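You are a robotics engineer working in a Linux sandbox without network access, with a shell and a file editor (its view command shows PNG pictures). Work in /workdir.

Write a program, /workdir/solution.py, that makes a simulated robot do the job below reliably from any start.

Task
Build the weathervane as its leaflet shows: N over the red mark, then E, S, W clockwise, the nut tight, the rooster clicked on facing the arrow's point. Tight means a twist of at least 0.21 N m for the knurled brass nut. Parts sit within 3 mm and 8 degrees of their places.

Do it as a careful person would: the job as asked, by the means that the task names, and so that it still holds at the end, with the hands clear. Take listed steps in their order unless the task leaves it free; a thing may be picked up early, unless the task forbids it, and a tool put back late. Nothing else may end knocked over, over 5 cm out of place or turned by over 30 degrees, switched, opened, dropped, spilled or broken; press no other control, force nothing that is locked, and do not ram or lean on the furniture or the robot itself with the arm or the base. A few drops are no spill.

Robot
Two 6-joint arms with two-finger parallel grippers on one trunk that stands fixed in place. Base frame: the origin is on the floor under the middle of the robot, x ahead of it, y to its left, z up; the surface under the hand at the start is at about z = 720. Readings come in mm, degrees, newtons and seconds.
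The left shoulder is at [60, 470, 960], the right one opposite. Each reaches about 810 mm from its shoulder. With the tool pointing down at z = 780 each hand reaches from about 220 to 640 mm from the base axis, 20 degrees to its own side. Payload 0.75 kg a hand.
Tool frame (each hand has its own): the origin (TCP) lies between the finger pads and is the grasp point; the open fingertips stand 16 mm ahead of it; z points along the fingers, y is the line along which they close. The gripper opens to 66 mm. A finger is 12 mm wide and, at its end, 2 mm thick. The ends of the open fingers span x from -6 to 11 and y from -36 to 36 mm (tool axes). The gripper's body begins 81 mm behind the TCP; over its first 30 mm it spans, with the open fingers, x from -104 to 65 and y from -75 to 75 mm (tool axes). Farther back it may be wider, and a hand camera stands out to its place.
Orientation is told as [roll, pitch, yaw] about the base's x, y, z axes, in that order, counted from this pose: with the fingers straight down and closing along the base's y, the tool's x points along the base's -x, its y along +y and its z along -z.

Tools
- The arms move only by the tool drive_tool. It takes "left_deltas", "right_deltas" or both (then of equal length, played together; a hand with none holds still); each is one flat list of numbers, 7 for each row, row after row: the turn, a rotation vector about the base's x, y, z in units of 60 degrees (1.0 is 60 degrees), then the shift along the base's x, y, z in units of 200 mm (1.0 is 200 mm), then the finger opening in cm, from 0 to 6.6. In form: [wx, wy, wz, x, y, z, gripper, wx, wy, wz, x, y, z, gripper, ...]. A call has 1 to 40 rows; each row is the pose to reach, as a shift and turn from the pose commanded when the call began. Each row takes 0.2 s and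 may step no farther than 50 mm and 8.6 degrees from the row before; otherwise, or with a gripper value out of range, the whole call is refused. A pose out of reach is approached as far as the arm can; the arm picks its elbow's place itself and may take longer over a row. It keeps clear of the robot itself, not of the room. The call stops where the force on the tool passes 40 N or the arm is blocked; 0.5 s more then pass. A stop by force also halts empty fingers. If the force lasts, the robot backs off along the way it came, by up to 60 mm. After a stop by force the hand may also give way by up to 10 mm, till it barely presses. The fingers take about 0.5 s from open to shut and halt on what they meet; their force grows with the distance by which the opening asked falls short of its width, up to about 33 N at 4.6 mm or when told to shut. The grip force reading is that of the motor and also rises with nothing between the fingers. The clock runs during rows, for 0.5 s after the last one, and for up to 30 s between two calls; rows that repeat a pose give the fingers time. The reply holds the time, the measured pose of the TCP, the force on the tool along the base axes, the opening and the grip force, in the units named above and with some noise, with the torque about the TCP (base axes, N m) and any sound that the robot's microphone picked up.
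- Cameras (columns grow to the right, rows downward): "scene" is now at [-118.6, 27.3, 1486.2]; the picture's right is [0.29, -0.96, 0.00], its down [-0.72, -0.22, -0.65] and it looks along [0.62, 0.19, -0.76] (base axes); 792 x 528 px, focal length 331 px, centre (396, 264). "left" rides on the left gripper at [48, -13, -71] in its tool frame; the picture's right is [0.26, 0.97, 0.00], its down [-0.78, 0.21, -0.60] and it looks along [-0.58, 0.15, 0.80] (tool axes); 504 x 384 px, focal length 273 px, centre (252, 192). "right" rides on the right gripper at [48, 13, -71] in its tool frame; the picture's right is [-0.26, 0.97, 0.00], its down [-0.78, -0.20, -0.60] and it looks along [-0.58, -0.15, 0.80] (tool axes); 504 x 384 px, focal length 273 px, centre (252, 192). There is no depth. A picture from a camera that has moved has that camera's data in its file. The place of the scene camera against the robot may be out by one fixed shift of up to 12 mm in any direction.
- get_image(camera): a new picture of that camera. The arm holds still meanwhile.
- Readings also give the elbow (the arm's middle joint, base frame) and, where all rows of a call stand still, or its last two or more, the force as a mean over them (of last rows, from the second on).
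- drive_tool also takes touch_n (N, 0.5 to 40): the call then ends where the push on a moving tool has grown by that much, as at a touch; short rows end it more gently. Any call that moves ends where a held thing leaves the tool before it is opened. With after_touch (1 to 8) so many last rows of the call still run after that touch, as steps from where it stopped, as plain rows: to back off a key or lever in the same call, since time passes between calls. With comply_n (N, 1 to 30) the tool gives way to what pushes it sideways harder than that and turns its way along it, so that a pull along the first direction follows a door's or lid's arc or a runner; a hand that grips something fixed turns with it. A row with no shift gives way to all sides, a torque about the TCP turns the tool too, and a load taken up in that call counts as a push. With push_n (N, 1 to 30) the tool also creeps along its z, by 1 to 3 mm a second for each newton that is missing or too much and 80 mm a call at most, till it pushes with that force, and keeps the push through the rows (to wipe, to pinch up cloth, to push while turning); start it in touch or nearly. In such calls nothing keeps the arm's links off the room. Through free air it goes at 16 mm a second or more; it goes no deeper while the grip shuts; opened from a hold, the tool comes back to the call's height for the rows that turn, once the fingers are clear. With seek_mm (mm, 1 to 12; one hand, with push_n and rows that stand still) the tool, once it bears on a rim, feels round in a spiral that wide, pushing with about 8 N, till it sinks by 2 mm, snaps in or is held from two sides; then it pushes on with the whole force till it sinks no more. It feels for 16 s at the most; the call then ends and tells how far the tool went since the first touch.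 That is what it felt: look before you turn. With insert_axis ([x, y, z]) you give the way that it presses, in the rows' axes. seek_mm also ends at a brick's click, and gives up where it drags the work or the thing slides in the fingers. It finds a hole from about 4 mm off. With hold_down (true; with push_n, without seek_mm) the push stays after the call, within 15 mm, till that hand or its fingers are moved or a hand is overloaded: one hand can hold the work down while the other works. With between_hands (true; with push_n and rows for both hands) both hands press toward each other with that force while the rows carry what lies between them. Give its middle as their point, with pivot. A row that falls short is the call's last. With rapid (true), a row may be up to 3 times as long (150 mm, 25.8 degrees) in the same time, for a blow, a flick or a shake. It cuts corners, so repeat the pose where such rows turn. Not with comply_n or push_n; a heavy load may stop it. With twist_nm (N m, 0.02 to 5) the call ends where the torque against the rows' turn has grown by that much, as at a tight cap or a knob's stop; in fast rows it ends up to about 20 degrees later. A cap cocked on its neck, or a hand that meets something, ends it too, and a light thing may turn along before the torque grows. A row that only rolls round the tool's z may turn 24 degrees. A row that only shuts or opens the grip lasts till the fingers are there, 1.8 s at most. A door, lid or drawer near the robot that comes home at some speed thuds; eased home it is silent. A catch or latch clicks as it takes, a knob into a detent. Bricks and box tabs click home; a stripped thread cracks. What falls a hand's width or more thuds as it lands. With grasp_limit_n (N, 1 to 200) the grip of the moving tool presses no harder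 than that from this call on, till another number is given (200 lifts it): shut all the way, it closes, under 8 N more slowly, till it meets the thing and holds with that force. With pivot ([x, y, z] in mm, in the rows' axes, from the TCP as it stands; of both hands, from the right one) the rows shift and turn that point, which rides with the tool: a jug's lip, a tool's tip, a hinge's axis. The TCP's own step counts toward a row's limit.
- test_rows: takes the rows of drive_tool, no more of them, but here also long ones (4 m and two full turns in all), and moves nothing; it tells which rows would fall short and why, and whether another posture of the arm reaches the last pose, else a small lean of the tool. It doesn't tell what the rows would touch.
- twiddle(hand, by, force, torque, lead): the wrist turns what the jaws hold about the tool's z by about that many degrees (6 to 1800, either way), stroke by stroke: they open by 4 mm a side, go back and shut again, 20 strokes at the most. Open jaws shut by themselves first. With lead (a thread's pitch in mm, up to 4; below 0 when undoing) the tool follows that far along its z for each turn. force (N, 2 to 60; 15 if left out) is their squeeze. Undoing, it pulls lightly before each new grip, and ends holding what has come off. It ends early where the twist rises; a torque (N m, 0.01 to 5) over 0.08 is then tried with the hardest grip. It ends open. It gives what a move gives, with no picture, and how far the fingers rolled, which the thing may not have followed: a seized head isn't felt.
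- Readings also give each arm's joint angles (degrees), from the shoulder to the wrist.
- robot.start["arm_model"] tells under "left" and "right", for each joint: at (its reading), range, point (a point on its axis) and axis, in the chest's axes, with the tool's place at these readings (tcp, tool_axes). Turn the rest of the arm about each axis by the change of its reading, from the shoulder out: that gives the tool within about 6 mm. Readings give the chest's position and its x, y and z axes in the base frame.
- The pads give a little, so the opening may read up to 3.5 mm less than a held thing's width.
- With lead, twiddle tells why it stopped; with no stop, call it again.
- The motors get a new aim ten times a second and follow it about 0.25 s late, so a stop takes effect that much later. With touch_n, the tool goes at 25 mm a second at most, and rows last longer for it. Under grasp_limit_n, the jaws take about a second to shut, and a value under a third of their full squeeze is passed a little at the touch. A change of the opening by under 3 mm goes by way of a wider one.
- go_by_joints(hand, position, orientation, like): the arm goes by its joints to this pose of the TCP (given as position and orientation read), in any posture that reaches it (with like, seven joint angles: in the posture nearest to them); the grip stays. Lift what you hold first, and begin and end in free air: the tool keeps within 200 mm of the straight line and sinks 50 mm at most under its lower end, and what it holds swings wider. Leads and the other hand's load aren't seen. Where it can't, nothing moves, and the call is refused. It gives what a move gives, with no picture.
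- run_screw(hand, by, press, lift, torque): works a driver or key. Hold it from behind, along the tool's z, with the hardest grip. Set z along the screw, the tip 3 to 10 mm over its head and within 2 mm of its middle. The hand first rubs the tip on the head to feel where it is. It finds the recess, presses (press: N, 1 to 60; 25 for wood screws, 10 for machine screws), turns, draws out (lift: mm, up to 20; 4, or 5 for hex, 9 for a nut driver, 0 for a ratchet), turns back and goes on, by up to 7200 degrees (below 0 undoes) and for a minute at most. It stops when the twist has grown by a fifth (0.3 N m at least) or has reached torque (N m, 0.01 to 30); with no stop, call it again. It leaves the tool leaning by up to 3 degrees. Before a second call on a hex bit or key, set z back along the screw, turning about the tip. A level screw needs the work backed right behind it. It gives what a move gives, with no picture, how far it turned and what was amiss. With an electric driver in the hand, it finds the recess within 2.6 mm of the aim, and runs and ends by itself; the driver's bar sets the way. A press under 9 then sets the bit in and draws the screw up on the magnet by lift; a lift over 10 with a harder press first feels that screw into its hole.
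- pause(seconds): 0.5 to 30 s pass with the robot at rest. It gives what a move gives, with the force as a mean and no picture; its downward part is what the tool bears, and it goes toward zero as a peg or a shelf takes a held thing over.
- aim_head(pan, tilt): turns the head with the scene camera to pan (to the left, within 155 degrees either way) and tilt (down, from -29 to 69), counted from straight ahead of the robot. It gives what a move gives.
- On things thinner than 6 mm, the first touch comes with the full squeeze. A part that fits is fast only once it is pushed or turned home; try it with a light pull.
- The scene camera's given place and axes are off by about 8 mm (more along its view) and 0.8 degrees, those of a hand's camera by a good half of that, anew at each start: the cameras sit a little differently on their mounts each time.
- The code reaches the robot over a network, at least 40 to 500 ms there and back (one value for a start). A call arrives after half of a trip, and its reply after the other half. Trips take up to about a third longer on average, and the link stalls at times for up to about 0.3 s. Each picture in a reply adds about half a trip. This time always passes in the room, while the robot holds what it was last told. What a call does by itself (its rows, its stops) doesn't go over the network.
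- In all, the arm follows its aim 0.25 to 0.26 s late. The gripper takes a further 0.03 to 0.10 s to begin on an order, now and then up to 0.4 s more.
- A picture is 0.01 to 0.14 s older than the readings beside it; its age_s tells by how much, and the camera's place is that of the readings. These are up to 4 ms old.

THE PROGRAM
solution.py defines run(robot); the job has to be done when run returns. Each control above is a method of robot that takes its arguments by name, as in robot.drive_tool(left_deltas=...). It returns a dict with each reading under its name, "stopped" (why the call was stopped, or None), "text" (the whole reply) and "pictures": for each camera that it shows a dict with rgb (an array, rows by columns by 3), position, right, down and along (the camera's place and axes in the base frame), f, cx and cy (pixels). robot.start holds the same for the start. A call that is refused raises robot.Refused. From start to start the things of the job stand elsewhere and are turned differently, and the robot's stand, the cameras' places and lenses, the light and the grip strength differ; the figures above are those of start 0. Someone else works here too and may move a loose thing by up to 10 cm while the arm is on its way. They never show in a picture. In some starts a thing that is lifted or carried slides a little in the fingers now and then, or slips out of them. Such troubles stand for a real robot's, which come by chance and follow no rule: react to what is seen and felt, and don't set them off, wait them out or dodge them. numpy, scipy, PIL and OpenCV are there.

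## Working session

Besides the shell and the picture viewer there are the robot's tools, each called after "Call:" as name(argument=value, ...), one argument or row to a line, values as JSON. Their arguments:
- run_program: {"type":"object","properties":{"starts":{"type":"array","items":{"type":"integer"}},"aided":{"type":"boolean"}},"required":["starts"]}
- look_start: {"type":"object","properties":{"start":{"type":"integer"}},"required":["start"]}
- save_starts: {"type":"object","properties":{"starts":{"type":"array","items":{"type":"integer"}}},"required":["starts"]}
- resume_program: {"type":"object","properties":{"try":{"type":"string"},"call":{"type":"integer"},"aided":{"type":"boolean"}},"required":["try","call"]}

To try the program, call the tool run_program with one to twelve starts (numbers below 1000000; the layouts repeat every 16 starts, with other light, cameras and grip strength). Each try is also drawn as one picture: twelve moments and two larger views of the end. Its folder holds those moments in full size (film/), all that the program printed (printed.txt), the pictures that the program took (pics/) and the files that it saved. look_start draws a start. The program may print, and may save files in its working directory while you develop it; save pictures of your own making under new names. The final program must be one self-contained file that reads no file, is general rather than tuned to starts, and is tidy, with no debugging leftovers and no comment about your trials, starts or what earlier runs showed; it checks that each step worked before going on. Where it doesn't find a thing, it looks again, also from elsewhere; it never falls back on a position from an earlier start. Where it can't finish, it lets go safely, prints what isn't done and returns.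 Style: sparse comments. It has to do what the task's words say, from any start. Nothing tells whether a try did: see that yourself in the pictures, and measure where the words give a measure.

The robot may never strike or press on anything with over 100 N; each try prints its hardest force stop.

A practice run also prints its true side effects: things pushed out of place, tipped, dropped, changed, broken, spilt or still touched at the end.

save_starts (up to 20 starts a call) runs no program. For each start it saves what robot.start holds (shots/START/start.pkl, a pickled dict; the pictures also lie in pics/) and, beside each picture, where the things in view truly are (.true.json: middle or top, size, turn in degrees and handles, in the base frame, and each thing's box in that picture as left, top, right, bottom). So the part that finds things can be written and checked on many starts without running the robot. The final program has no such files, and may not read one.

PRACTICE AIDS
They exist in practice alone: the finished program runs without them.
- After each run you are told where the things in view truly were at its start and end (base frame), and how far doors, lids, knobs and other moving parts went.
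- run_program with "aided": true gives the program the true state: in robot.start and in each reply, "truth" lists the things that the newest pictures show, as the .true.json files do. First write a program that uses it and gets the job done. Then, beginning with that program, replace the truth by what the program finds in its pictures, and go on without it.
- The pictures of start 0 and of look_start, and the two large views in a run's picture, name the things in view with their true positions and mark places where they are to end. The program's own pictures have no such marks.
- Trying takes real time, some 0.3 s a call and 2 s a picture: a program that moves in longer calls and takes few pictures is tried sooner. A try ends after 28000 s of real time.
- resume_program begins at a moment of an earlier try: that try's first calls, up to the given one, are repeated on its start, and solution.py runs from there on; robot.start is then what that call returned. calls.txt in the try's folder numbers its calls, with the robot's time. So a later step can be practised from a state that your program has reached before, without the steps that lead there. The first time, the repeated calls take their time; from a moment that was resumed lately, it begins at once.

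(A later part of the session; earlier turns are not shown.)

```bash
cd /workdir; cat dev/p6_rig.py; sed -n 1,218p dev/p5_arm.py
```

```text
# ---------------------------------------------------------------- both arms among the parts

SURE, CLEAR = 0.42, 0.6
FIT_NOISE, ROUGH_NOISE = spread(0.15, 0.2, 0.2, 0.2), spread(0.8, 0.8, 0.6, 1.5)
SIGHT = unit((0.0, 0.25, 1.0))
LOOKOUTS = np.array([pointing(bearing, tilt, roll) for bearing in range(0, 360, 15) for tilt in range(0, 76, 15)
                     for roll in ((0, 180, 90, -90) if tilt else (0,))])
SWEEP = np.array([1, 1, 0.8, 0.4, 0.4, 0.2])
DODGES = ((0, 4), (0, 9), (0, 18), (0, 30), (0, 45), (6, 0), (-6, 0), (8, 14), (-8, 14))
DETOURS = ((50, 0, 0), (110, 0, 0), (0, 50, 0), (0, 120, 0), (0, 220, 30), (70, 90, 0), (0, 30, 90), (0, 150, 120), (-12, 25, 0))


class Part(Node):
    def __init__(self, belief, name):
        super().__init__(belief, None, np.eye(4), np.zeros((6, 6)))
        self.name, self.shape = name, SHAPES[name]
        self.known = self.built = self.lost = False
        self.tried = []

    def set(self, parent, local, covariance):
        self.put(parent, local, covariance)
        self.known = True

    def lose(self):
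        self.attach(None)
        self.known, self.built, self.lost = self.name == "base", False, True


class Room:
    """What one arm has to keep clear of, as things stand now or in a scene (poses by name).

    During a search, so are the spaces in which a missing part could be.
    """

    def __init__(self, rig, arm, scene=None, others=(None,)):
        self.arm = arm
        scene = scene or {p.name: p.pose() for p in rig.known() if not p.rides(arm.tool)}
        things = [(UNSEEN, scene["board"], 0), (VANE_SPACE, rig.parts["base"].pose(), 0)][:rig.searching * (1 + bool(rig.stack()))]
        things += [(SHAPES[name], pose, 0) for name, pose in scene.items()]
        things += [(TABLE_TOP, np.eye(4), 0), (TRUNK_PLATE, np.eye(4), 5), (CLUTTER, scene["board"], 0)]
        things += [(shape, pose, 15) for q in others for shape, pose in rig.other(arm).solids(q)]
        self.things = [(shape, inv(pose), extra) for shape, pose, extra in things]
        corners = [(apply(pose, shape.corners), extra) for shape, pose, extra in things]
        self.low = np.array([c.min(0) - extra for c, extra in corners])
        self.high = np.array([c.max(0) + extra for c, extra in corners])

    def near(self, points, limits):
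        return np.flatnonzero(((points.min(0) < self.high + limits) & (points.max(0) > self.low - limits)).all(1))

    def gap(self, points, limit):
        for k in self.near(points, limit):
            shape, back, extra = self.things[k]
            limit = shape.gap(apply(back, points), limit + extra) - extra
        return limit

    def gaps(self, q, limits):
        """How far the arm (first row) and what it holds stay from each thing, up to the limits."""
        arm, frames = self.arm, self.arm.frames(q)
        bodies = [arm.skin(frames, max(arm.opening, arm.asked))]
        bodies += [apply(frames[6] @ arm.held.local, arm.held.shape.points[::3])] if arm.held else []
        gaps = limits + np.zeros((len(bodies), len(self.things)))
        for row, points in zip(gaps, bodies):
            for k in self.near(points, row[:, None]):
                shape, back, extra = self.things[k]
                row[k] = shape.gap(apply(back, points), row[k] + extra) - extra
        return gaps

    def route(self, goal, margin):
        """Postures by way of which the arm gets to the goal, or None; the margin is kept but from things near either end."""
        arm = self.arm
        ends = [(arm.frames(q)[6], self.gaps(q, margin + 2)) for q in (arm.q, goal)]

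        def clear(q):
            tool = arm.frames(q)[6]
            least = np.min([gaps - 2 + margin / 150 * apart(tool, end)[0] for end, gaps in ends], 0).clip(max=margin)
            return (self.gaps(q, least) > least - 0.01).all()

        stops = [arm.q, goal, arm.home]
        for q, (tool, _) in zip(stops[:2], ends):
            inward = unit((arm.origin - tool)[:3, 3] * (1, 1, 0))
            stops += [q + (aside, -lift, 0, 0, 0, 0) for aside, lift in DODGES]
            stops += list(arm.solve([shift(*inward * home) @ raised(backed(tool, back), up) for back, up, home in DETOURS]))
        stops = np.array(stops[:2] + [q for q in stops[2:] if strain(q) < np.inf])
        lengths = np.linalg.norm((stops[:, None] - stops) * SWEEP, axis=2)
        costs, passed = lengths + 6, set()
        while True:
            before, chain = dijkstra(costs, indices=0, return_predecessors=True)[1], [1]
            while chain[-1] > 0:
                chain.append(before[chain[-1]])
            if chain[-1] < 0:
                return None
            for a, b in set(zip(chain, chain[1:])) - passed:
                way = np.linspace(stops[a], stops[b], int(lengths[a, b] / 2.5) + 3)
                if not all(clear(q) for k in (2, 0, 1, 3) for q in way[k::4]):
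                    costs[a, b] = costs[b, a] = np.inf
                    break
                passed.add((a, b))
            else:
                return list(stops[chain[-2::-1]])


class Rig:
    def __init__(self, robot):
        self.robot, self.belief = robot, Belief()
        self.trunk = Node(self.belief, None, np.eye(4), spread(0.01, 5, 0.3, 0.01))
        self.arms = [Arm(self, side) for side in SIDES]
        self.parts = {name: Part(self.belief, name) for name in SHAPES}
        self.searching, self.heard = False, ""

    def call(self, name, **arguments):
        try:
            reply = getattr(self.robot, name)(**arguments)
        except self.robot.Refused as refusal:
            raise Trouble("%s was refused: %s" % (name, refusal)) from None
        self.heard += " ".join(line for line in reply["text"].splitlines() if line.startswith("heard"))
        for arm in self.arms:
            arm.note(reply)
        return reply

    def other(self, arm):
        return self.arms[arm is self.arms[0]]

    def known(self):
        return [part for part in self.parts.values() if part.known]

    def scene(self):
        return {part.name: part.pose() for part in self.known()}

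    def covers(self, camera, *but):
        back = inv(camera)
        things = [(p.shape, p.pose(), 0.0 if p.name == "board" else 0.6) for p in self.known() if p not in but]
        things += [(shape, pose, 1.2) for arm in self.arms for shape, pose in arm.solids()]
        return [(shape, back @ pose, margin) for shape, pose, margin in things]

    def snap(self, arm):
        view = View(self.robot.get_image(camera=arm.side)["pictures"][arm.side])
        arm.note_picture(view)
        return view

    def fit(self, camera, view, part, least=SURE, share=0.0, doubt=None, shape=None, noise=FIT_NOISE, but=()):
        """Fits a part (or a shape in its frame) near where it is expected, and believes a good enough fit.

        If it fits much better when the doubt is added, it has shifted by that much.
        """
        shape = shape or part.shape
        centred = adjoint(shift(*shape.points.mean(0)))
        noise = centred @ noise @ centred.T
        prior, covariance = self.belief.predict(camera, part)
        covers = self.covers(camera.pose(), part, *but)
        found = measure(view, shape, prior, covariance + noise, covers)
        if found is None or found.trace.share < share:
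            return None
        if doubt is not None and found.score < 0.8:
            far = measure(view, shape, prior, covariance + noise + doubt, covers)
            if far and far.score > max(found.score + 0.07, 0.5) and far.trace.length > 0.7 * found.trace.length:
                part.loosen(doubt)
                found = far
        if found.score > least:
            self.belief.observe(camera, part, found, noise)
        return found

    def stack(self):
        """The names of the parts that are on the base and can hardly move against it."""
        return tuple(name for name in STACK if self.parts[name].built and name != "nut")

    def fit_vane(self, camera, view, least=0.5, share=0.3, doubt=None):
        """Fits the base together with its stack, which is hard to mistake even from far off."""
        return self.fit(camera, view, self.parts["base"], least, share, doubt, assembly(self.stack()), ROUGH_NOISE,
                        [self.parts[name] for name in self.stack()])

    def fit_fingers(self, arm, view):
        fingers = Shape([FINGERS[s].solids[0] + (0, s * arm.opening / 2, 0) for s in (-1, 1)],
                        [(WINDOWS[s] + (0, s * arm.opening / 2, 0), (0, -s, 0)) for s in (-1, 1)], 1.0)
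        prior, covariance = self.belief.predict(arm.camera, arm.tool)
        found = measure(view, fingers, prior, covariance + 4 * FIT_NOISE)
        if found and found.score > 0.5:
            self.belief.observe(arm.camera, arm.tool, found, 4 * FIT_NOISE)
        return found

    def travel(self, arm, goal):
        """Swings the arm to a posture, around whatever stands in the way."""
        if np.isnan(goal).any():
            raise Trouble("the %s arm can't reach there" % arm.side)
        for _ in range(3):
            room = Room(self, arm)
            way = next(filter(None, (room.route(goal, margin) for margin in (30, 15, 7, 3))), None)
            if way is None:
                raise Trouble("the %s arm has no clear way" % arm.side)
            if arm.swing(way):
                return
            if arm.stopped:
                break
        raise Trouble("the %s arm was stopped on its way" % arm.side)

    def park(self, arm):
        if np.abs(arm.q - arm.home).max() > 5:
            self.travel(arm, arm.home)

    def viewpoints(self, arm, points, distances, wish, but=(), others=(None,)):
        """Postures from which the hand's camera sees the points, best first; wish rates lines of sight."""
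        room, mount = Room(self, arm, others=others), arm.camera.local
        sights = np.tile(LOOKOUTS[:, :3, :3] @ mount[:3, :3] @ SIGHT, (len(distances), 1))
        rank = np.repeat(np.arange(len(distances)), len(LOOKOUTS))
        eyes = np.mean(points, 0) - np.array(distances)[rank, None] * sights
        tools = np.tile(LOOKOUTS, (len(distances), 1, 1))
        tools[:, :3, 3] = eyes - tools[:, :3, :3] @ mount[:3, 3]
        postures = arm.solve(tools)
        costs = 0.4 * strain(postures) + wish(sights) + 0.7 * rank + np.nan_to_num(np.abs(postures - arm.q).max(1)) / 150
        things = [(p.shape, inv(p.pose())) for p in self.known() if p not in but]
        things += [(shape, inv(pose)) for shape, pose in self.other(arm).solids()]
        checked = np.zeros(len(costs), bool)
        while np.isfinite(costs.min()):
            k = costs.argmin()
            if checked[k]:
                costs[k] = np.inf
                yield postures[k]
            elif room.gap(arm.skin(arm.frames(postures[k]), OPEN), 22) < 22:
                costs[k] = np.inf
            else:
                hidden = np.any([shape.hides(apply(back, eyes[k]), apply(back, points), -0.3) for shape, back in things], 0)
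                costs[k], checked[k] = costs[k] + 6 * hidden.mean(), True

    def face(self, arm, *arguments, **options):
        """Brings the hand's camera to the best viewpoint that it can get to."""
        arm.asked = OPEN
        for q in islice(self.viewpoints(arm, *arguments, **options), 4):
            way = Room(self, arm).route(q, 25)
            if way:
                return arm.swing(way)
        return False


# ---------------------------------------------------------------- one arm

OPEN = 66.0
FLEX = spread(0.45, 0.45, 0.12, 0.12)
FRICTION = np.array([0.17, 1.1, 0.42, 0.13, 0.22, 0.2])
SOFTNESS = np.array([0.0, 0.2, 0.09, 0.4, 0.2, 0.0])
MASSES = ((1, 0.79, (20, 0, 207)), (2, 0.32, (105, 0, 0)), (3, 0.41, (-50, 0, 0)), (4, 0.12, (46, 0, 0)), (5, 0.6, (100, 0, 10)))


class Trouble(Exception):
    """A step didn't work out."""


def sag(q):
    """How far the arm's own weight bends each joint, in degrees."""
    frames = links(q)
    rates, torque = joint_rates(frames) / DEG, np.zeros(6)
    for link, mass, centre in MASSES:
        x, y, _ = apply(frames[link], centre)
        torque[:link + 1] -= (mass * 9.81e-3 * (rates[2] + rates[3] * y - rates[4] * x))[:link + 1]
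    return SOFTNESS * torque


class Arm:
    def __init__(self, rig, side):
        self.rig, self.side, self.sign = rig, side, SIDES[side]
        self.mirror = np.array([-1, 1, 1, -1, 1, -1]) if side == "left" else np.ones(6)
        self.origin = shift(60, 470 * self.sign, 960)
        start = rig.robot.start
        self.mount = inv(self.reading(start)) @ camera_pose(start["pictures"][side])
        self.stand = Node(rig.belief, rig.trunk, self.origin, spread(3, 2, 0.3, 0.1))
        self.joints = Joints(rig.belief, self.stand)
        self.flange = Node(rig.belief, self.joints, np.eye(4), spread(1, 1, 0.25, 0.25))
        self.tool = Node(rig.belief, self.flange, np.eye(4), FLEX)
        self.camera = Node(rig.belief, self.tool, self.mount, spread(3, 4.5, 0.5, 0.5))
        self.home = np.array([-20.0 * self.sign, -25, 100, 0, 85, -20.0 * self.sign])
        self.asked = self.opening = self.gripped = OPEN
        self.way, self.bias, self.band = np.zeros(6), np.zeros(6), FRICTION.copy()
        self.aim = self.wanted = self.held = self.plan = None
        self.stopped = ""
        self.overlap, self.difference = 0.05 * np.eye(6), np.zeros((6, 2))
        self.note(start)

    def reading(self, reply):
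        roll, pitch, yaw = reply[self.side + "_orientation"]
        return shift(*reply[self.side + "_position"]) @ rz(yaw) @ ry(pitch) @ rx(roll) @ ry(180)

    def note(self, reply):
        self.reply, self.opening = reply, reply[self.side + "_opening"]
        read = self.reading(reply)
        way, turn = (np.c_[np.eye(3), read[:3, :3]] @ np.linalg.solve(self.overlap, self.difference)).T
        told = frame(read[:3, 3] + way, rot(turn) @ read[:3, :3])
        self.note_pose(told, np.delete(reply[self.side + "_joint angles"], 2) * self.mirror, 0.05)

    def note_picture(self, view):
        """Takes the pose from a picture's data, and learns how the readings differ from that."""
        told, read = view.told @ inv(self.mount), self.reading(self.reply)
        rates = np.c_[np.eye(3), read[:3, :3]]
        self.overlap += rates.T @ rates
        self.difference += rates.T @ np.c_[(told - read)[:3, 3], rotvec(told @ inv(read))]
        self.note_pose(told, self.q, 0.3)

    def note_pose(self, told, q, doubt):
        """Joint angles from the tool's pose, which is read more finely than they are."""
        weights = np.array([1, 1, 1, 1500, 1500, 1500]) / 0.05
        guess = q
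        for _ in range(2):
            frames = links(q)
            A = adjoint(inv(frames[-1])) @ joint_rates(frames) * weights[:, None]
            miss = untwist(inv(self.origin @ frames[-1]) @ told) * weights
            q = q + np.linalg.solve(A.T @ A + np.eye(6) / doubt ** 2, A.T @ miss + (guess - q) / doubt ** 2)
        self.tool.fade(np.exp(-np.linalg.norm(q - self.joints.q) / 25), FLEX)
        self.joints.read(q)

    @property
    def q(self):
        return self.joints.q

    def frames(self, q):
        """Where the links and the tool truly are at these readings."""
        stand = self.stand.pose()
        frames = [stand @ T for T in links(q + self.joints.offsets)]
        return frames[:6] + [frames[6] @ self.flange.local @ self.tool.local]

    def solve(self, tools):
        """The joint readings at which the tool truly has these poses; NaN where out of reach."""
        q = joints_for(inv(self.stand.pose()) @ np.asarray(tools) @ inv(self.flange.local @ self.tool.local)) - self.joints.offsets
        return np.where(((q > LOW) & (q < HIGH)).all(-1, keepdims=True), q, np.nan)

    def line(self, poses, step):
        """Joint angles along straight lines through the poses, or None if the arm can't keep to them."""
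        tools = [poses[0]]
        for a, b in zip(poses, poses[1:]):
            distance, angle = apart(a, b)
            tools += blend(a, b, int(max(distance / step, angle / 4)) + 1)
        path = self.solve(tools)
        return path if (np.abs(np.diff(path, axis=0)) < 8 + step).all() else None

    def skin(self, frames, opening):
        fingers = [FINGER_SKIN[s] + (0, s * opening / 2, 0) for s in (-1, 1)]
        return np.r_[apply(frames[6], np.concatenate(fingers + [BODY_SKIN[self.sign]])), apply(frames[2], LIMB_SKIN)]

    def solids(self, q=None):
        frames = self.frames(self.q if q is None else q)
        fingers = [(shapes[s], frames[6] @ shift(0, s * self.opening / 2, 0)) for shapes in (FINGERS, KNUCKLES) for s in (-1, 1)]
        return fingers + [(HOUSING, frames[6]), (LIMB, frames[2])]

    def anchor(self):
        """Commands the present pose outright, so that the commanded pose is known again."""
        self.aim = self.origin @ links(self.q - sag(self.q))[-1]
        angles = Rotation.from_matrix((self.aim @ ry(180))[:3, :3]).as_euler("xyz", degrees=True)
        self.way[:], self.bias[:], self.wanted = 0, 0, self.q
        try:
            self.rig.call("go_by_joints", hand=self.side, position=self.aim[:3, 3].tolist(), orientation=angles.tolist(),
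                          like=[float(a) for a in self.reply[self.side + "_joint angles"]])
        except Trouble:
            self.aim = self.reading(self.reply)

    def send(self, aims, **options):
        for k in range(0, len(aims), 40):
            rows = [np.r_[rotvec(T @ inv(self.aim)) / DEG / 60, (T - self.aim)[:3, 3] / 200, self.asked / 10] for T in aims[k:k + 40]]
            reply = self.rig.call("drive_tool", **{self.side + "_deltas": np.ravel(rows).tolist()}, **options)
            self.aim, self.stopped = aims[k + len(rows) - 1], reply["stopped"] or ""
            short = self.stopped or "out of reach" in reply["text"]
            if short:
                self.anchor()
            self.check_hold()
            if short:
                return False
        return True

    def check_hold(self):
        if self.held and self.opening < self.gripped - max(2.5, 0.25 * self.gripped):
            part, self.held = self.held, None
            part.lose()
            raise Trouble("the %s slipped out of the %s hand" % (part.name, self.side))

    def follow(self, path, free=True, hold=1, **options):
        """The joints' friction alone can set off a force stop, so a free move goes on after one, and more slowly."""
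        for _ in range(3):
            if self.drive(path, free, hold, **options):
                return True
            if not free or "force" not in self.stopped:
                break
            rest = [self.q, *path[np.linalg.norm(np.array(path) - self.q, axis=1).argmin():]]
            path = [q for a, b in zip(rest, rest[1:]) for q in ((a + b) / 2, b)]
        return False

    def drive(self, path, free, hold, **options):
        """Drives through joint angles, commanding beyond them by each joint's sag and friction."""
        aims, q = [self.aim], self.q if free else self.wanted
        for goal in path:
            self.way = np.clip(self.way + (goal - q) / 0.06, -1, 1)
            self.bias *= np.exp(-np.linalg.norm(goal - q) / 60)
            aim = self.origin @ links(goal - sag(goal) - self.bias + self.band * self.way)[-1]
            distance, angle = apart(aims[-1], aim)
            aims += blend(aims[-1], aim, int(max(distance / 48, angle / 8.3)) + 1)
            q = goal
        self.wanted = q
        if not self.send(aims[1:] + aims[-1:] * hold, **options):
            return False
        if free:
            miss = np.clip(self.q - q, -0.6, 0.6)
            self.bias += 0.5 * miss
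            self.band = np.clip(self.band - 0.12 * miss * self.way, 0.7 * FRICTION, 1.4 * FRICTION)
        return True

    def swing(self, waypoints):
        path = [self.q]
        for q in waypoints:
            tools = [links(p)[-1] for p in np.linspace(path[-1], q, 7)]
            count = 6 * max(max(d / 32, a / 7) for d, a in map(apart, tools, tools[1:]))
            count = max(count, abs(q[2] - path[-1][2]) / 2.5 * (min(q[2], path[-1][2]) < 42))
            path += [*np.linspace(path[-1], q, int(max(count, np.abs(q - path[-1]).max() / 9)) + 2)[1:], q]
        return self.follow(path[1:-1])

    def slide(self, *poses, step=8.0, free=True):
        path = self.line([self.frames(self.q if free else self.wanted)[6], *poses], step)
        return path is not None and self.follow(path[1:], free)

    def settle(self, tool, point=(0, 0, 0), level=0.4, upright=1.5, tries=5):
        """Brings a point of the tool's frame to its place, mainly by the joints that stick least."""
        tolerance = np.array([level, level, upright, 1.0 * DEG, 1.0 * DEG, 1.0 * DEG])
        effort = np.array([1.0, 0.12, 0.2, 0.5, 1.0, 1.0])
        for _ in range(tries):
            frames = self.frames(self.q)
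            here = apply(frames[6], point)
            miss = np.r_[apply(tool, point) - here, rotvec(tool @ inv(frames[6]))] / tolerance
            if max(np.hypot(*miss[:2]), np.abs(miss[2:]).max()) < 1:
                return True
            A, ease = adjoint(shift(*-here)) @ joint_rates(frames) / tolerance[:, None], effort
            damping = 0.35 / max(1, abs(miss[2]) / 2) ** 2 * np.eye(6)
            for _ in range(3):
                step = ease * np.linalg.solve((A * ease).T @ (A * ease) + damping, (A * ease).T @ miss)
                ease = np.where((step * self.way < 0) & (FRICTION > 0.4), 0.3 * effort, ease)
            step[1:3] *= np.abs(step[1:3]) > np.where(step * self.way < 0, 0.15, 0.03)[1:3]
            self.way[1:3] *= np.where(step[1:3], 1, 0.6)
            if np.abs(step).max() > 12 or not self.follow([self.q + step], hold=4):
                break
        return False

    def press(self, force, **options):
        """Lets the robot push the tool straight down by feel; rows that stand still keep it at that."""
        rows = [0, 0, 0, 0, 0, 0, self.asked / 10] * 2
        reply = self.rig.call("drive_tool", **{self.side + "_deltas": rows}, push_n=force, insert_axis=[0, 0, -1], **options)
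        self.anchor()
        self.check_hold()

    def relax(self):
        """Stops pushing: commands the pose at which the arm now stands."""
        self.way[:] = 0
        self.follow([self.q])

    def grip(self, opening):
        self.asked = float(np.clip(opening, 0, OPEN))
        self.send([self.aim] * 2)
```

```bash
cd /workdir; ls runs | tail -30; tail -45 runs/027_start106/trace.txt | cut -c1-260
```

```text
024_start39
024_start42
024_start46
024_start49
024_start50
025_start39
026_start51
026_start52
026_start53
026_start54
026_start55
026_start56
026_start57
026_start58
026_start59
026_start60
026_start61
026_start62
027_start100
027_start101
027_start102
027_start103
027_start104
027_start105
027_start106
027_start107
027_start108
027_start109
027_start110
027_start111
[885 3061s 4647r]   cands S tumbled 17 [(31, 103, 201, 0, 94), (30, 100, 248, 0, 88), (30, 90, 238, 0, 92)]
[889 3089s 4672r]   cands S  19 [(52, 200, -96, 9, 1), (40, 224, -138, -1, 20), (36, 197, -181, -3, 12)]
[889 3089s 4681r]   cands S tumbled 19 [(31, 103, 201, 0, 94), (30, 100, 248, 0, 88), (30, 90, 238, 0, 92)]
[893 3111s 4701r]   cands S  21 [(49, 200, -92, 8, 4), (45, 202, -140, 3, 9), (44, 225, -139, -4, 12)]
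[893 3111s 4711r]   cands S tumbled 21 [(31, 103, 201, 0, 94), (30, 100, 248, 0, 88), (30, 90, 238, 0, 92)]
[893 3111s 4711r]  found S R.S:50 R.S:- R.S:- R.S:55 R.S:- L.S:- R.S:61 R.S:52 R.S:46 R.S:55 R.S:61 R.S:- R.S:56 R.S:59 err [2. 1. 0.] yaw 0 lean 0/0
[893 3111s 4711r]  stocked 
[902 3149s 4735r] took E R20 w24 x0(2.8) open 22.6 R.E:58 R.S:- R.W:61 R.arr:- R.roo:- err [-0.7 -0.1  0.4]
[904 3152s 4740r]  lifted R.E:57 in hand [ 0.3 -1.   0.5 -0.7 -0.1 -0.1] 22.6
[906 3159s 4748r]   see (-68.3 0.7 38.2 y-0.2 l0.2) R.van:62 R.cro:70 R.E:71 (-67.9 0.1 38.7 y-0.0 l0.4) T(0 -68 38 y90 l1)
[909 3166s 4757r]   see (-68.1 0.6 38.7 y0.0 l0.4) L.van:60 R.van:65 L.cro:63 L.E:53 R.cro:71 R.E:72 (-68.0 0.9 38.5 y-0.7 l0.5) T(-1 -69 38 y90 l1)
[915 3176s 4768r]   see (-65.7 0.1 20.0 y0.2 l0.2) L.van:59 R.van:62 L.cro:65 L.E:60 R.cro:72 R.E:69 (-65.8 -0.4 19.8 y0.5 l0.2) T(-1 -66 19 y91 l1)
[922 3191s 4785r]  thread True [-1.   2.9  0.2  0.7  0.1 -0. ] [5.5, 15.9, 13.6] T(-1 -67 4 y90 l3)
[927 3197s 4796r]   see (-66.1 0.0 4.0 y0.0 l0.0) L.van:60 R.van:67 L.cro:65 L.E:49 R.cro:74 R.E:71 (-66.5 -0.5 4.1 y0.8 l0.5) T(0 -66 4 y90 l0)
[927 3197s 4796r] mounted E [ 0. -0.  0.] T(-66 -0 138 y0 l0)
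[927 3197s 4796r] == step 11 cpu 740
[933 3217s 4812r] took W R25 w37 x0(3.1) open 36.0 R.W:63 R.S:- R.arr:- R.roo:67 err [-1.6 -0.7 -0.9]
[935 3220s 4819r]  lifted R.W:64 in hand [-1.  -1.9 -0.8 -2.1  1.3  0.2] 36.0
[937 3225s 4826r]   see (65.0 -0.6 37.0 y0.0 l0.0) R.van:- R.cro:76 R.W:68 (65.3 -0.7 37.4 y-0.5 l0.1) T(1 65 38 y90 l0)
[940 3232s 4836r]   see (65.3 0.0 37.2 y-0.5 l0.1) L.van:64 R.van:- L.cro:68 L.W:58 R.cro:76 R.W:67 (65.1 -0.7 37.8 y-0.8 l0.2) T(1 65 38 y90 l0)
[944 3242s 4844r]   unsettled [ 0.   0.3 -6.5] [ 55.8  44.4  48.5   7.4  58.8 -18.5] [10.1, 16.0, 3.9]
[946 3242s 4848r]   see (66.0 0.8 17.5 y-0.0 l0.6) L.van:65 R.van:- L.cro:67 L.W:55 R.cro:77 R.W:71 (66.3 0.4 17.6 y0.0 l0.7) T(-0 65 18 y91 l1)
[952 3272s 4889r] !! drive_tool ['the right tool went since the first touch: [-4.9, 0.1, -7.9]', 'stopped in row 2 (right hand): it sank and bears again, or is held from two sides; the commanded pose is now t']
[953 3274s 4892r]   pressed (4,) {'seek_mm': 3} moved [ -5.1   1.5 -21.5]
[955 3277s 4899r]  thread False [-3.4  0.1 -7.6  0.1  0.3  0.1] [5.3, 8.8, 4.6] T(-0 65 5 y89 l4)
[958 3280s 4907r]   see (62.3 -1.2 27.3 y0.1 l0.4) L.van:66 R.van:- L.cro:67 L.W:58 R.cro:74 R.W:63 (66.2 0.5 37.2 y-1.2 l4.8) T(0 64 37 y89 l5)
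[962 3286s 4914r]   see (65.8 -0.5 24.9 y0.1 l0.4) L.van:66 R.van:- L.cro:67 L.W:58 R.cro:81 R.W:71 (65.8 -1.2 24.8 y0.0 l0.4) T(1 66 25 y90 l0)
[968 3302s 4934r] TROUBLE None  [None, 'W']
[969 3305s 4941r] MOVED base true [404.0, 86.0, 831.0] yaw -48.0 tilt 0 z [729.0, 934.0] from [347.0, 95.0, 831.0]
[969 3305s 4941r] MOVED cupola true [404.0, 86.0, 775.0] yaw 132.0 tilt 0 z [749.0, 801.0] from [347.0, 95.0, 775.0]
[969 3305s 4941r] MOVED roof true [404.0, 85.0, 818.0] yaw -138.0 tilt 0 z [801.0, 835.0] from [347.0, 94.0, 818.0]
[969 3305s 4941r] MOVED large ball true [404.0, 86.0, 849.0] yaw -41.0 tilt 0 z [835.0, 863.0] from [346.0, 95.0, 849.0]
[969 3305s 4941r] MOVED cross true [404.0, 86.0, 871.0] yaw -138.0 tilt 0 z [863.0, 879.0] from [346.0, 95.0, 871.0]
[969 3305s 4941r] MOVED small ball true [404.0, 85.0, 889.0] yaw 47.0 tilt 180 z [879.0, 899.0] from [347.0, 94.0, 889.0]
[969 3305s 4941r] MOVED N true [355.0, 42.0, 892.0] yaw 42.0 tilt 0 z [867.0, 917.0] from [326.0, 33.0, 892.0]
[969 3305s 4941r] MOVED E true [359.0, 135.0, 892.0] yaw -48.0 tilt 0 z [867.0, 917.0] from [283.0, 115.0, 892.0]
[969 3305s 4941r] MOVED nut true [404.0, 86.0, 906.0] yaw -132.0 tilt 0 z [899.0, 913.0] from [347.0, 95.0, 906.0]
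[970 3305s 4943r]   see (132.3 -34.3 40.2 y-0.0 l0.1) R.van:- R.boa:58 R.W:19 (132.0 -33.9 39.4 y-0.1 l0.0) T(128 -30 43 y-5 l13)
[973 3315s 4958r]   see (131.8 -35.4 36.4 y-0.1 l0.3) L.van:9 R.van:- L.boa:42 L.W:45 R.boa:63 R.W:21 (131.8 -35.6 36.4 y-1.2 l0.7) T(128 -32 40 y-5 l13)
[978 3323s 4979r]   see (129.7 -35.1 31.5 y0.2 l0.1) L.van:13 R.van:- L.boa:41 L.W:49 R.boa:62 R.W:21 (130.0 -36.0 29.9 y-0.2 l0.3) T(126 -33 34 y-4 l12)
[984 3342s 5020r] !! drive_tool ['the right tool went since the first touch: [2.1, 1.7, -11.2]', 'stopped in row 2 (right hand): it sank and bears again, or is held from two sides; the commanded pose is now t']
[985 3343s 5023r]   pressed (4,) {'seek_mm': 3} moved [  3.    2.4 -12.2]
[987 3347s 5034r]  thread True [-1.   0.9 -2.9  0.5  0.1 -0.1] [-11.2, -12.5, 5.3] T(124 -28 11 y0 l20)
[992 3352s 5056r]   see (130.0 -35.0 9.0 y-0.0 l0.0) L.van:10 R.van:- L.boa:40 L.W:21 R.boa:63 R.W:11 (130.0 -35.0 9.0 y-0.0 l0.0) T(122 -29 -2 y1 l90)
[992 3352s 5056r]  set down  (495.7 -27.8 729.0 y-45.2 l0.2) W true [498.0, -15.0, 743.0] yaw -44.0 tilt 90 z [741.0, 746.0]
```

```bash
cd /workdir; grep -n -E "seek|stocked|reloc|RAISE|DROP|found|== step" runs/027_start106/trace.txt | cut -c1-330 | sed -n 10,80p
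```

```text
25:[49 160s 379r] == step 1 cpu 44
38:[103 296s 807r]  reloc 2 L.van:- R.van:74 L.van:73 L.bas:74 R.bas:73 L.boa:66 R.boa:54 err [ 1. -1.  1.] yaw -0 lean 0/0
40:[103 296s 807r] == step 2 cpu 104
49:[134 361s 908r] == step 3 cpu 107
58:[166 428s 1007r] == step 4 cpu 111
61:[176 453s 1033r] DROP large ball row 2 of 18 at [ 425.8 -120.1  850.6]
62:[177 458s 1038r] RAISE the large ball slipped out of the right hand 
65:[203 536s 1127r]  reloc 10 R.bas:- R.bas:- R.bas:- R.bas:69 L.boa:59 L.boa:90 L.boa:58 L.boa:60 L.boa:67 R.boa:71 R.boa:79 R.boa:72 R.boa:70 R.boa:56 err [ 1. -1.  0.] yaw -0 lean 0/0
66:[203 536s 1128r]  seek large ball cro:61/4176 sma:65/740 nut:59/353 N:47/599 E:49/598 S:35/408 W:48/1130 arr:56/1752 roo:60/2071 large ball true [419.0, -124.0, 734.0] yaw -56.0 tilt 0 z [720.0, 748.0]
77:[229 635s 1289r]  found large ball R.lar:76 R.lar:- R.lar:- L.lar:- L.lar:- L.lar:- L.lar:- R.lar:82 L.lar:69 L.lar:71 L.lar:- L.lar:- R.lar:82 R.lar:77 err [-0.  0.  1.] yaw 0 lean 2/0
78:[229 635s 1289r]  stocked 
84:[259 704s 1399r]   pressed (4,) {'seek_mm': 3} moved [ -0.4  -0.7 -55.4]
88:[265 710s 1414r] == step 5 cpu 143
90:[268 723s 1428r] RAISE the cross isn't where it was L.cro:1
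93:[292 800s 1526r]  reloc 10 R.bas:- R.bas:- R.bas:- R.bas:67 L.boa:64 L.boa:90 L.boa:58 L.boa:60 L.boa:66 R.boa:64 R.boa:79 R.boa:68 R.boa:68 R.boa:57 err [ 1. -1.  0.] yaw -0 lean 0/0
94:[292 800s 1528r]  seek cross sma:66/728 nut:60/342 N:47/577 E:47/632 S:35/403 W:46/1131 arr:57/1767 roo:60/2025 cross true [338.0, 260.0, 737.0] yaw -31.0 tilt 0 z [729.0, 745.0]
96:[292 800s 1533r]  found cross L.cro:69 L.cro:66 L.cro:56 L.cro:- L.cro:- R.cro:64 R.cro:- R.cro:- R.cro:- R.cro:58 err [-0.  0. -0.] yaw -0 lean 0/0
97:[292 800s 1533r]  stocked 
106:[324 863s 1629r] == step 6 cpu 157
109:[334 886s 1657r] DROP small ball row 4 of 18 at [593.8  81.8 955.2]
111:[335 891s 1662r] RAISE the small ball slipped out of the left hand 
114:[361 969s 1750r]  reloc 10 R.bas:- R.bas:- R.bas:- R.bas:64 L.boa:74 L.boa:91 L.boa:60 L.boa:66 L.boa:66 R.boa:69 R.boa:79 R.boa:67 R.boa:68 R.boa:58 err [3. 1. 0.] yaw 1 lean 0/0
115:[361 969s 1752r]  seek small ball nut:58/353 N:35/614 E:32/621 S:26/379 W:41/1019 arr:50/1651 roo:59/1936 small ball true [618.0, 63.0, 742.0] yaw -53.0 tilt 124 z [722.0, 762.0]
119:[366 988s 1774r]  seek N  N true [455.0, -69.0, 754.0] yaw -45.0 tilt 0 z [729.0, 779.0]
123:[366 988s 1791r]  seek E  E true [548.0, -74.0, 754.0] yaw -45.0 tilt 0 z [729.0, 779.0]
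127:[366 988s 1979r]  seek S  S true [504.0, -118.0, 754.0] yaw -45.0 tilt 0 z [729.0, 779.0]
131:[366 988s 1993r]  seek small ball  small ball true [618.0, 63.0, 742.0] yaw -53.0 tilt 124 z [722.0, 762.0]
143:[378 1075s 2104r]  found small ball L.sma:- L.sma:67 R.sma:- R.sma:85 R.sma:- R.sma:86 R.sma:- L.sma:- L.sma:70 L.sma:69 L.sma:69 R.sma:- L.sma:63 L.sma:71 err [-0.  0. -1.] yaw 0 lean 59/124
144:[378 1075s 2104r]  seek N  N true [455.0, -69.0, 754.0] yaw -45.0 tilt 0 z [729.0, 779.0]
151:[383 1105s 2162r]  found N R.N:- R.N:- R.N:58 R.N:- R.N:- L.N:51 L.N:55 L.N:- L.N:53 R.N:55 L.N:- L.N:- R.N:56 R.N:57 err [-1.  1. -0.] yaw 0 lean 0/0
152:[383 1105s 2162r]  seek E  E true [548.0, -74.0, 754.0] yaw -45.0 tilt 0 z [729.0, 779.0]
159:[387 1148s 2243r]  found E R.E:61 R.E:- R.E:- L.E:70 L.E:- L.E:70 L.E:- R.E:56 L.E:- L.E:53 R.E:59 R.E:65 R.E:58 R.E:62 err [-0. -1.  0.] yaw -0 lean 0/0
160:[387 1148s 2243r]  seek S  S true [504.0, -118.0, 754.0] yaw -45.0 tilt 0 z [729.0, 779.0]
170:[395 1231s 2399r]  found S L.S:- L.S:- L.S:- R.S:29 L.S:16 L.S:23 R.S:- R.S:77 R.S:33 R.S:34 R.S:61 R.S:- R.S:85 R.S:84 err [ 58. -19. -16.] yaw 178 lean 11/0
171:[395 1231s 2399r]  stocked 
188:[452 1392s 2671r] == step 7 cpu 392
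191:[462 1426s 2710r] DROP nut row 26 of 40 at [381.3  32.  964.8]
192:[463 1437s 2721r] RAISE the nut slipped out of the right hand 
195:[489 1535s 2835r]  reloc 10 R.bas:- R.bas:- R.bas:- R.bas:- L.boa:73 L.boa:90 L.boa:59 L.boa:55 L.boa:62 R.boa:69 R.boa:79 R.boa:63 R.boa:68 R.boa:58 err [ 2. -1.  0.] yaw -0 lean 0/0
196:[489 1535s 2838r]  seek nut N:44/486 E:41/551 S:26/280 W:47/1050 arr:57/1500 roo:60/1889 nut true [391.0, -49.0, 736.0] yaw -118.0 tilt 0 z [729.0, 743.0]
199:[494 1562s 2863r]  found nut L.nut:- L.nut:- L.nut:- L.nut:88 L.nut:- R.nut:77 R.nut:- R.nut:79 R.nut:- R.nut:76 L.nut:59 L.nut:60 err [-1. -1. -0.] yaw 0 lean 0/0
200:[494 1562s 2863r]  seek S  S true [504.0, -118.0, 754.0] yaw -45.0 tilt 0 z [729.0, 779.0]
204:[494 1562s 2870r]  seek S  S true [504.0, -118.0, 754.0] yaw -45.0 tilt 0 z [729.0, 779.0]
222:[519 1751s 3135r] RAISE the S is nowhere to be seen 
225:[544 1869s 3233r]  reloc 10 R.bas:- R.bas:- R.bas:- R.bas:- L.boa:70 L.boa:90 L.boa:64 L.boa:60 L.boa:64 R.boa:70 R.boa:80 R.boa:67 R.boa:70 R.boa:59 err [ 1. -1.  0.] yaw -0 lean 0/0
226:[544 1869s 3234r]  seek S nut:64/544 N:48/558 E:41/471 W:44/774 arr:56/1502 roo:61/2013 S true [504.0, -118.0, 754.0] yaw -45.0 tilt 0 z [729.0, 779.0]
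244:[570 2038s 3465r] RAISE the S is nowhere to be seen 
247:[594 2142s 3559r]  reloc 10 R.bas:- R.bas:- R.bas:- R.bas:- L.boa:70 L.boa:90 L.boa:59 L.boa:61 L.boa:63 R.boa:70 R.boa:79 R.boa:67 R.boa:70 R.boa:58 err [ 1. -1.  0.] yaw -0 lean 0/0
248:[594 2142s 3560r]  seek S nut:64/516 N:43/514 E:42/543 W:45/1005 arr:57/1619 roo:60/1978 S true [504.0, -118.0, 754.0] yaw -45.0 tilt 0 z [729.0, 779.0]
258:[602 2176s 3613r]  found S L.S:- L.S:- L.S:- L.S:- L.S:16 R.S:- R.S:- R.S:75 R.S:- R.S:- R.S:27 R.S:29 R.S:70 R.S:61 err [-31. -37.   0.] yaw -0 lean 2/0
259:[602 2176s 3613r]  stocked 
268:[635 2261s 3706r] == step 8 cpu 606
297:[758 2595s 4139r] == step 9 cpu 612
306:[794 2673s 4236r] == step 10 cpu 615
307:[797 2688s 4249r] RAISE the S isn't where it was L.W:61 L.E:- L.S:8 L.arr:- L.roo:-
310:[821 2768s 4331r]  reloc 10 R.bas:- R.bas:- R.bas:- R.bas:- L.boa:69 L.boa:90 L.boa:69 L.boa:67 L.boa:63 R.boa:70 R.boa:79 R.boa:71 R.boa:71 R.boa:58 err [2. 1. 0.] yaw 0 lean 0/0
311:[821 2768s 4331r]  seek S N:45/383 E:48/525 W:48/980 arr:57/1563 roo:61/2178 S true [504.0, -118.0, 754.0] yaw -45.0 tilt 0 z [729.0, 779.0]
323:[837 2846s 4442r]  found S L.S:- L.S:- R.S:79 R.S:- R.S:33 R.S:- R.S:30 R.S:14 R.S:38 L.S:- R.S:52 R.S:64 R.S:60 R.S:33 err [-119.   52.  -12.] yaw 179 lean 13/0
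324:[837 2846s 4442r]  stocked 
325:[845 2894s 4474r] RAISE the fingers didn't get the S L.S:64 L.W:- L.arr:-
328:[869 2975s 4548r]  reloc 10 R.bas:- R.bas:- R.bas:- R.bas:- L.boa:70 L.boa:90 L.boa:67 L.boa:54 L.boa:65 R.boa:71 R.boa:76 R.boa:69 R.boa:70 R.boa:59 err [1. 1. 0.] yaw 0 lean 0/0
329:[869 2975s 4549r]  seek S N:44/344 E:41/526 S:33/856 W:46/977 arr:57/1618 roo:60/2099 S true [504.0, -118.0, 754.0] yaw -45.0 tilt 0 z [729.0, 779.0]
345:[893 3111s 4711r]  found S R.S:50 R.S:- R.S:- R.S:55 R.S:- L.S:- R.S:61 R.S:52 R.S:46 R.S:55 R.S:61 R.S:- R.S:56 R.S:59 err [2. 1. 0.] yaw 0 lean 0/0
346:[893 3111s 4711r]  stocked 
355:[927 3197s 4796r] == step 11 cpu 740
363:[953 3274s 4892r]   pressed (4,) {'seek_mm': 3} moved [ -5.1   1.5 -21.5]
381:[985 3343s 5023r]   pressed (4,) {'seek_mm': 3} moved [  3.    2.4 -12.2]
```

```bash
cd /workdir; cat dev/p3_vision.py | sed -n 1,172p; cat dev/rp.py | head -60
```

```text
# ---------------------------------------------------------------- edge fitting

BINS = 8


def camera_pose(picture):
    u, _, vt = np.linalg.svd(np.c_[picture["right"], picture["down"], picture["along"]])
    return frame(picture["position"], u @ vt)


class View:
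    """One picture with the gradient maps that the fitting needs."""

    def __init__(self, picture):
        self.rgb = np.ascontiguousarray(picture["rgb"])
        self.f = float(picture["f"])
        self.centre = np.array([picture["cx"], picture["cy"]]) - 0.5
        self.size = np.array(self.rgb.shape[1::-1])
        self.told = camera_pose(picture)
        smooth = cv2.GaussianBlur(self.rgb.astype(np.float32), (0, 0), 0.7)
        gain = 140 / (cv2.GaussianBlur(smooth.mean(2), (0, 0), 2.5)[..., None] + 40)
        self.gx = cv2.Scharr(smooth, -1, 1, 0) * gain / 32
        self.gy = cv2.Scharr(smooth, -1, 0, 1) * gain / 32
        self.maps = {}

    def project(self, points):
        return points[..., :2] / np.maximum(points[..., 2:], 1.0) * self.f + self.centre

    def rays(self, pixels):
        flat = (np.asarray(pixels, float) - self.centre) / self.f
        return np.concatenate([flat, np.ones_like(flat[..., :1])], -1)

    def holds(self, pixels, border=3):
        return ((pixels > border) & (pixels < self.size - 1 - border)).all(-1)

    def sample(self, image, pixels):
        pixels = pixels.astype(np.float32)
        return cv2.remap(image, pixels[..., 0], pixels[..., 1], cv2.INTER_LINEAR, borderMode=cv2.BORDER_REPLICATE)

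    def response(self, reach):
        """For each edge direction, how clearly such an edge runs within reach of each pixel."""
        if reach not in self.maps:
            xx, yy, xy = ((a * b).sum(2) for a, b in ((self.gx, self.gx), (self.gy, self.gy), (self.gx, self.gy)))
            total = xx + yy + 60
            disc = cv2.getStructuringElement(cv2.MORPH_ELLIPSE, (2 * reach - 1, 2 * reach - 1))
            maps = []
            for a in np.arange(BINS) * 2 * np.pi / BINS:
                agree = np.maximum(0, ((xx - yy) * float(np.cos(a)) + xy * float(2 * np.sin(a))) / total) ** 2
                maps.append(cv2.GaussianBlur(cv2.dilate(agree, disc), (0, 0), 0.5 * reach + 0.2))
            maps = np.array(maps)
            self.maps[reach] = (120 * (maps - 0.5 * np.roll(maps, BINS // 2, 0))).astype(np.int8)
        return self.maps[reach]

    def crossings(self, pixels, normals, reach, keep=3):
        """The clearest edges along each normal: their offsets and their weights."""
        steps = np.arange(-reach - 1, reach + 1.1, 0.5)
        tangents = normals[:, ::-1] * (-1, 1)
        line = pixels[:, None] + steps[:, None] * normals[:, None]
        gx, gy = (sum(self.sample(g, line + k * tangents[:, None]) for k in (-1.2, 0, 1.2)) / 3
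                  for g in (self.gx, self.gy))
        nx, ny = normals.T[:, :, None, None]
        power = ((gx * nx + gy * ny) ** 2).sum(2) - 2 * ((gy * nx - gx * ny) ** 2).sum(2)
        s = np.sqrt(np.maximum(power, 0)).astype(np.float32)
        rival = cv2.dilate(s, np.ones((1, 13), np.uint8))[:, 1:-1]
        before, here, after = s[:, :-2], s[:, 1:-1], s[:, 2:]
        weight = (here > before) * (here >= after) * here ** 2 / (here ** 2 + 20) * np.sqrt(here / (rival + 1e-6))
        offset = steps[1:-1] + 0.25 * (before - after) / np.minimum(before - 2 * here + after, -1e-6)
        best = np.argsort(-weight, 1)[:, :keep]
        weight = np.take_along_axis(weight, best, 1)
        return np.where(weight > 0, np.take_along_axis(offset, best, 1), 0), weight


class Trace:
    """The edge points of a shape that show in a view; pose and covers are in the camera's frame."""

    def __init__(self, view, shape, pose, covers=(), most=400):
        self.view = view
        i, contour = shape.outline(inv(pose)[:3, 3])
        points = apply(pose, shape.points[i])
        length = np.linalg.norm(view.project(apply(pose, shape.points[i] + shape.along[i])) - view.project(points), axis=1)
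        weight = np.minimum(length, 12) * np.where(contour, 1.0, 0.6)
        shows = (points[:, 2] > 25) & view.holds(view.project(points))
        for other, where, margin in covers:
            if shows.any():
                back = inv(where)
                shows[shows] = ~other.hides(back[:3, 3], apply(back, points[shows]), margin)
        self.length = weight[shows].sum()
        self.share = self.length / (weight.sum() + 1e-9)
        i, weight = i[shows], weight[shows]
        if len(i) > most:
            picks = np.searchsorted(np.cumsum(weight), (np.arange(most) + 0.5) * self.length / most)
            picks, weight = np.unique(picks, return_counts=True)
            i = i[picks]
        self.index, self.points, self.along = i, shape.points[i], shape.along[i]
        self.weight = weight / (weight.sum() + 1e-9)

    def at(self, pose):
        """Pixels, edge normals, and the pixels' rates under a small motion in the shape's frame."""
        points = apply(pose, self.points)
        pixels = self.view.project(points)
        normals = unit(self.view.project(apply(pose, self.points + 0.1 * self.along)) - pixels)[:, ::-1] * (1, -1)
        depth = np.maximum(points[:, 2], 1.0)[:, None, None]
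        rate = (pose[:2, :3] - points[:, :2, None] / depth * pose[2, :3]) * self.view.f / depth
        return pixels, normals, np.concatenate([rate, np.cross(self.points[:, None], rate)], 2)

    def agreement(self, pixels, normals, reach, every=1):
        maps = self.view.response(reach)
        bins = np.round(np.arctan2(normals[::every, 1], normals[::every, 0]) / np.pi * BINS).astype(int) % BINS
        at = np.clip(np.round(pixels).astype(int), 0, self.view.size - 1)
        return maps[bins, at[..., 1], at[..., 0]] @ self.weight[::every] / (120 * self.weight[::every].sum())


class Fit:
    """A measured pose, the information in it, and the share of the edges that were found."""

    def __init__(self, pose, information, score, merit, trace):
        self.pose, self.information, self.score, self.merit, self.trace = pose, information, score, merit, trace


def polish(trace, prior, root, z, reaches):
    """Pulls the edge points onto the picture's edges; the pose is prior @ twist(root @ z)."""
    trust = trace.weight * np.clip(trace.length / 12, 3, 60) / 0.5 ** 2
    for reach, widths in reaches:
        pixels, normals, rate = trace.at(prior @ twist(root @ z))
        J = np.einsum("ni,nij->nj", normals, rate)
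        A = J @ root
        offsets, weights = trace.view.crossings(pixels, normals, reach)
        step = np.zeros(6)
        for width in widths:
            like = weights * np.exp(-0.5 * ((offsets - (A @ step)[:, None]) / width) ** 2)
            belief = like / (like.sum(1, keepdims=True) + 0.15) * trust[:, None] / max(1, width) ** 2
            step = np.linalg.solve(A.T * belief.sum(1) @ A + np.eye(6), A.T @ (belief * offsets).sum(1) - z)
        z = z + step
    score = (weights * np.exp(-0.5 * (offsets - (A @ step)[:, None]) ** 2)).max(1) @ trace.weight
    merit = score * np.clip(trace.length / 5, 10, 80) - 0.5 * z @ z
    return z, Fit(prior @ twist(root @ z), J.T * belief.sum(1) @ J, score, merit, trace)


def measure(view, shape, prior, covariance, covers=()):
    """The pose near the prior at which the shape's edges fit the view best, or None if it doesn't show."""
    trace = Trace(view, shape, prior, covers, 240)
    if trace.length < 25:
        return None
    values, vectors = np.linalg.eigh(covariance)
    root = vectors * np.sqrt(np.maximum(values, 1e-12))
    pixels, normals, rate = trace.at(prior)
    flow = rate @ root
    doubt = np.sqrt((flow ** 2).sum((1, 2)) @ trace.weight)
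    starts = np.zeros((1, 6))
    if doubt > 1.5:
        rng = np.random.default_rng(0)
        cloud = rng.normal(size=(int(np.clip(25 * doubt ** 2, 400, 4000)), 6)) * 1.3
        metric = np.einsum("n,nij,nik->jk", trace.weight, flow, flow)
        for reach in (4, 4, 2, 2, 1) if doubt > 5 else (2, 2, 1):
            moved = pixels[::2] + np.tensordot(cloud, flow[::2], (1, 2))
            value = 60 * trace.agreement(moved, normals, reach, 2) - 0.5 * (cloud ** 2).sum(1)
            leaders = []
            for _ in range(16):
                leaders.append(cloud[value.argmax()])
                apart = cloud - leaders[-1]
                value[((apart @ metric) * apart).sum(1) < (reach + 0.5) ** 2] = -1e9
            jitter = np.linalg.cholesky(np.linalg.inv(metric / (0.55 * reach) ** 2 + 4 * np.eye(6)))
            cloud = np.r_[leaders, np.repeat(leaders, 40, 0) + rng.normal(size=(640, 6)) @ jitter.T]
        starts = np.r_[starts, leaders[:4]]
    z, _ = max((polish(trace, prior, root, z, [(4, (2, 1.4, 1)), (2, (1, 0.8))]) for z in starts),
               key=lambda found: found[1].merit)
    trace = Trace(view, shape, prior @ twist(root @ z), covers)
    if trace.length < 25:
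        return None
    return polish(trace, prior, root, z, [(3, (1.2, 1, 0.8)), (2, (0.8, 0.7, 0.7))])[1]
"""replay: b,rec,F=replay('018_start7',4[,upto step]) ; F = list of (call, view, part, prior, cov, found, shape)"""
import glob,pickle,os,sys,cv2,numpy as np,traceback
sys.path.insert(0,'/workdir/dev')
from mont import mont
class End(Exception): pass
class Tape:
    Refused=type('Refused',(Exception,),{})
    def __init__(s,L,i): s.L,s.i,s.start=L,i,L[0][2]
    def __getattr__(s,name):
        def g(**kw):
            if s.i+1>=len(s.L): raise End('tape: %d %s'%(s.i,name))
            if name!='get_image' and s.L[s.i+1][0]=='get_image': return dict(next(x[2] for x in s.L[s.i::-1] if x[0]!='get_image'))
            s.i+=1
            while name=='get_image' and (s.L[s.i][0]!=name or s.L[s.i][1]!=kw):
                if s.L[s.i][0]!=name: [a.note(s.L[s.i][2]) for a in s.rig.arms]
                s.i+=1
            r=dict(s.L[s.i][2])
            if r.get('pictures'): r['pictures']={k:{**p,'rgb':cv2.imdecode(p['rgb'],1)} for k,p in r['pictures'].items()}
            return r
        return g
def replay(run,k,last=None,own=False,stop=None):
    d=sorted(glob.glob('/workdir/runs/%s*'%run))[0]; G={'__name__':'x'}; os.chdir('/tmp')
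    src=''.join(open(f).read() for f in sorted(glob.glob('/workdir/dev/p[0-9]_*.py'))+['/workdir/dev/harness.py','/workdir/dev/m.py']) if own else open(d+'/solution.py').read()
    exec(compile(src,'sol','exec'),G); L=pickle.load(open(d+'/log.pkl','rb'))
    if stop: L=L[:stop+1]
    tape=Tape(L,0); rec=G['Rec'](tape); G['instrument'](rec); F=[]; R=G['Rig']; f0=R.fit
    if os.path.exists('trace.txt'): os.remove('trace.txt')
    def fit(self,cam,view,part,*a,**kw):
        p,c=self.belief.predict(cam,part); cov=self.covers(cam.pose(),part); r=f0(self,cam,view,part,*a,**kw); F.append((rec.n,view,part,p,c,r,kw.get('shape') or part.shape,cov)); del F[:-40]; return r
    R.fit=fit
    if G.get('TRUTH'): G['Finder'].find_board,G['Finder'].find_all,G['Finder'].find_missing=G['t_board'],G['t_all'],G['t_missing']
    b=G['Builder'](rec)
    if k: G['restore_job'](rec,b,d+'/ck_%d.pkl'%k); tape.i=rec.n
    try:
        for j,step in enumerate(b.steps()):
            if k<=j<=(k if last is None else last): step()
    except Exception as e: print('ended:',repr(e),rec.n); (traceback.print_exc(limit=-3) if not isinstance(e,(End,G['Trouble'])) else None)
    return b,rec,F,G
def pic(G,e,scale=3,half=60):
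    n,view,part,p,c,r,shape,cov=e; im=cv2.resize(view.rgb,None,fx=scale,fy=scale,interpolation=cv2.INTER_CUBIC)
    for T,col in ((p,(0,255,255)),(r and r.pose,(0,255,0))):
        if T is not None:
            t=G['Trace'](view,shape,T,cov,400)
            for q in (view.project(G['apply'](T,t.points))+.5)*scale-.5: cv2.circle(im,(int(q[0]*16),int(q[1]*16)),12,col,-1,cv2.LINE_AA,4)
    x,y=(np.clip(view.project(G['apply'](p,shape.middle)),half,view.size-half)*scale).astype(int); h=half*scale
    im=np.ascontiguousarray(im[y-h:y+h,x-h:x+h][::-1,::-1]); cv2.putText(im,'%d %s %s'%(n,part.name,r and round(r.score,2)),(4,16),0,.55,(255,255,255),2); return im
def tell(G,e):
    n,view,part,p,c,r,shape,cov=e
    print(n,part.name,r and round(r.score,2),'sd',np.sqrt(np.diag(c))*[1,1,1,57,57,57],'off',r and G['d6'](G['inv'](p)@r.pose))
```

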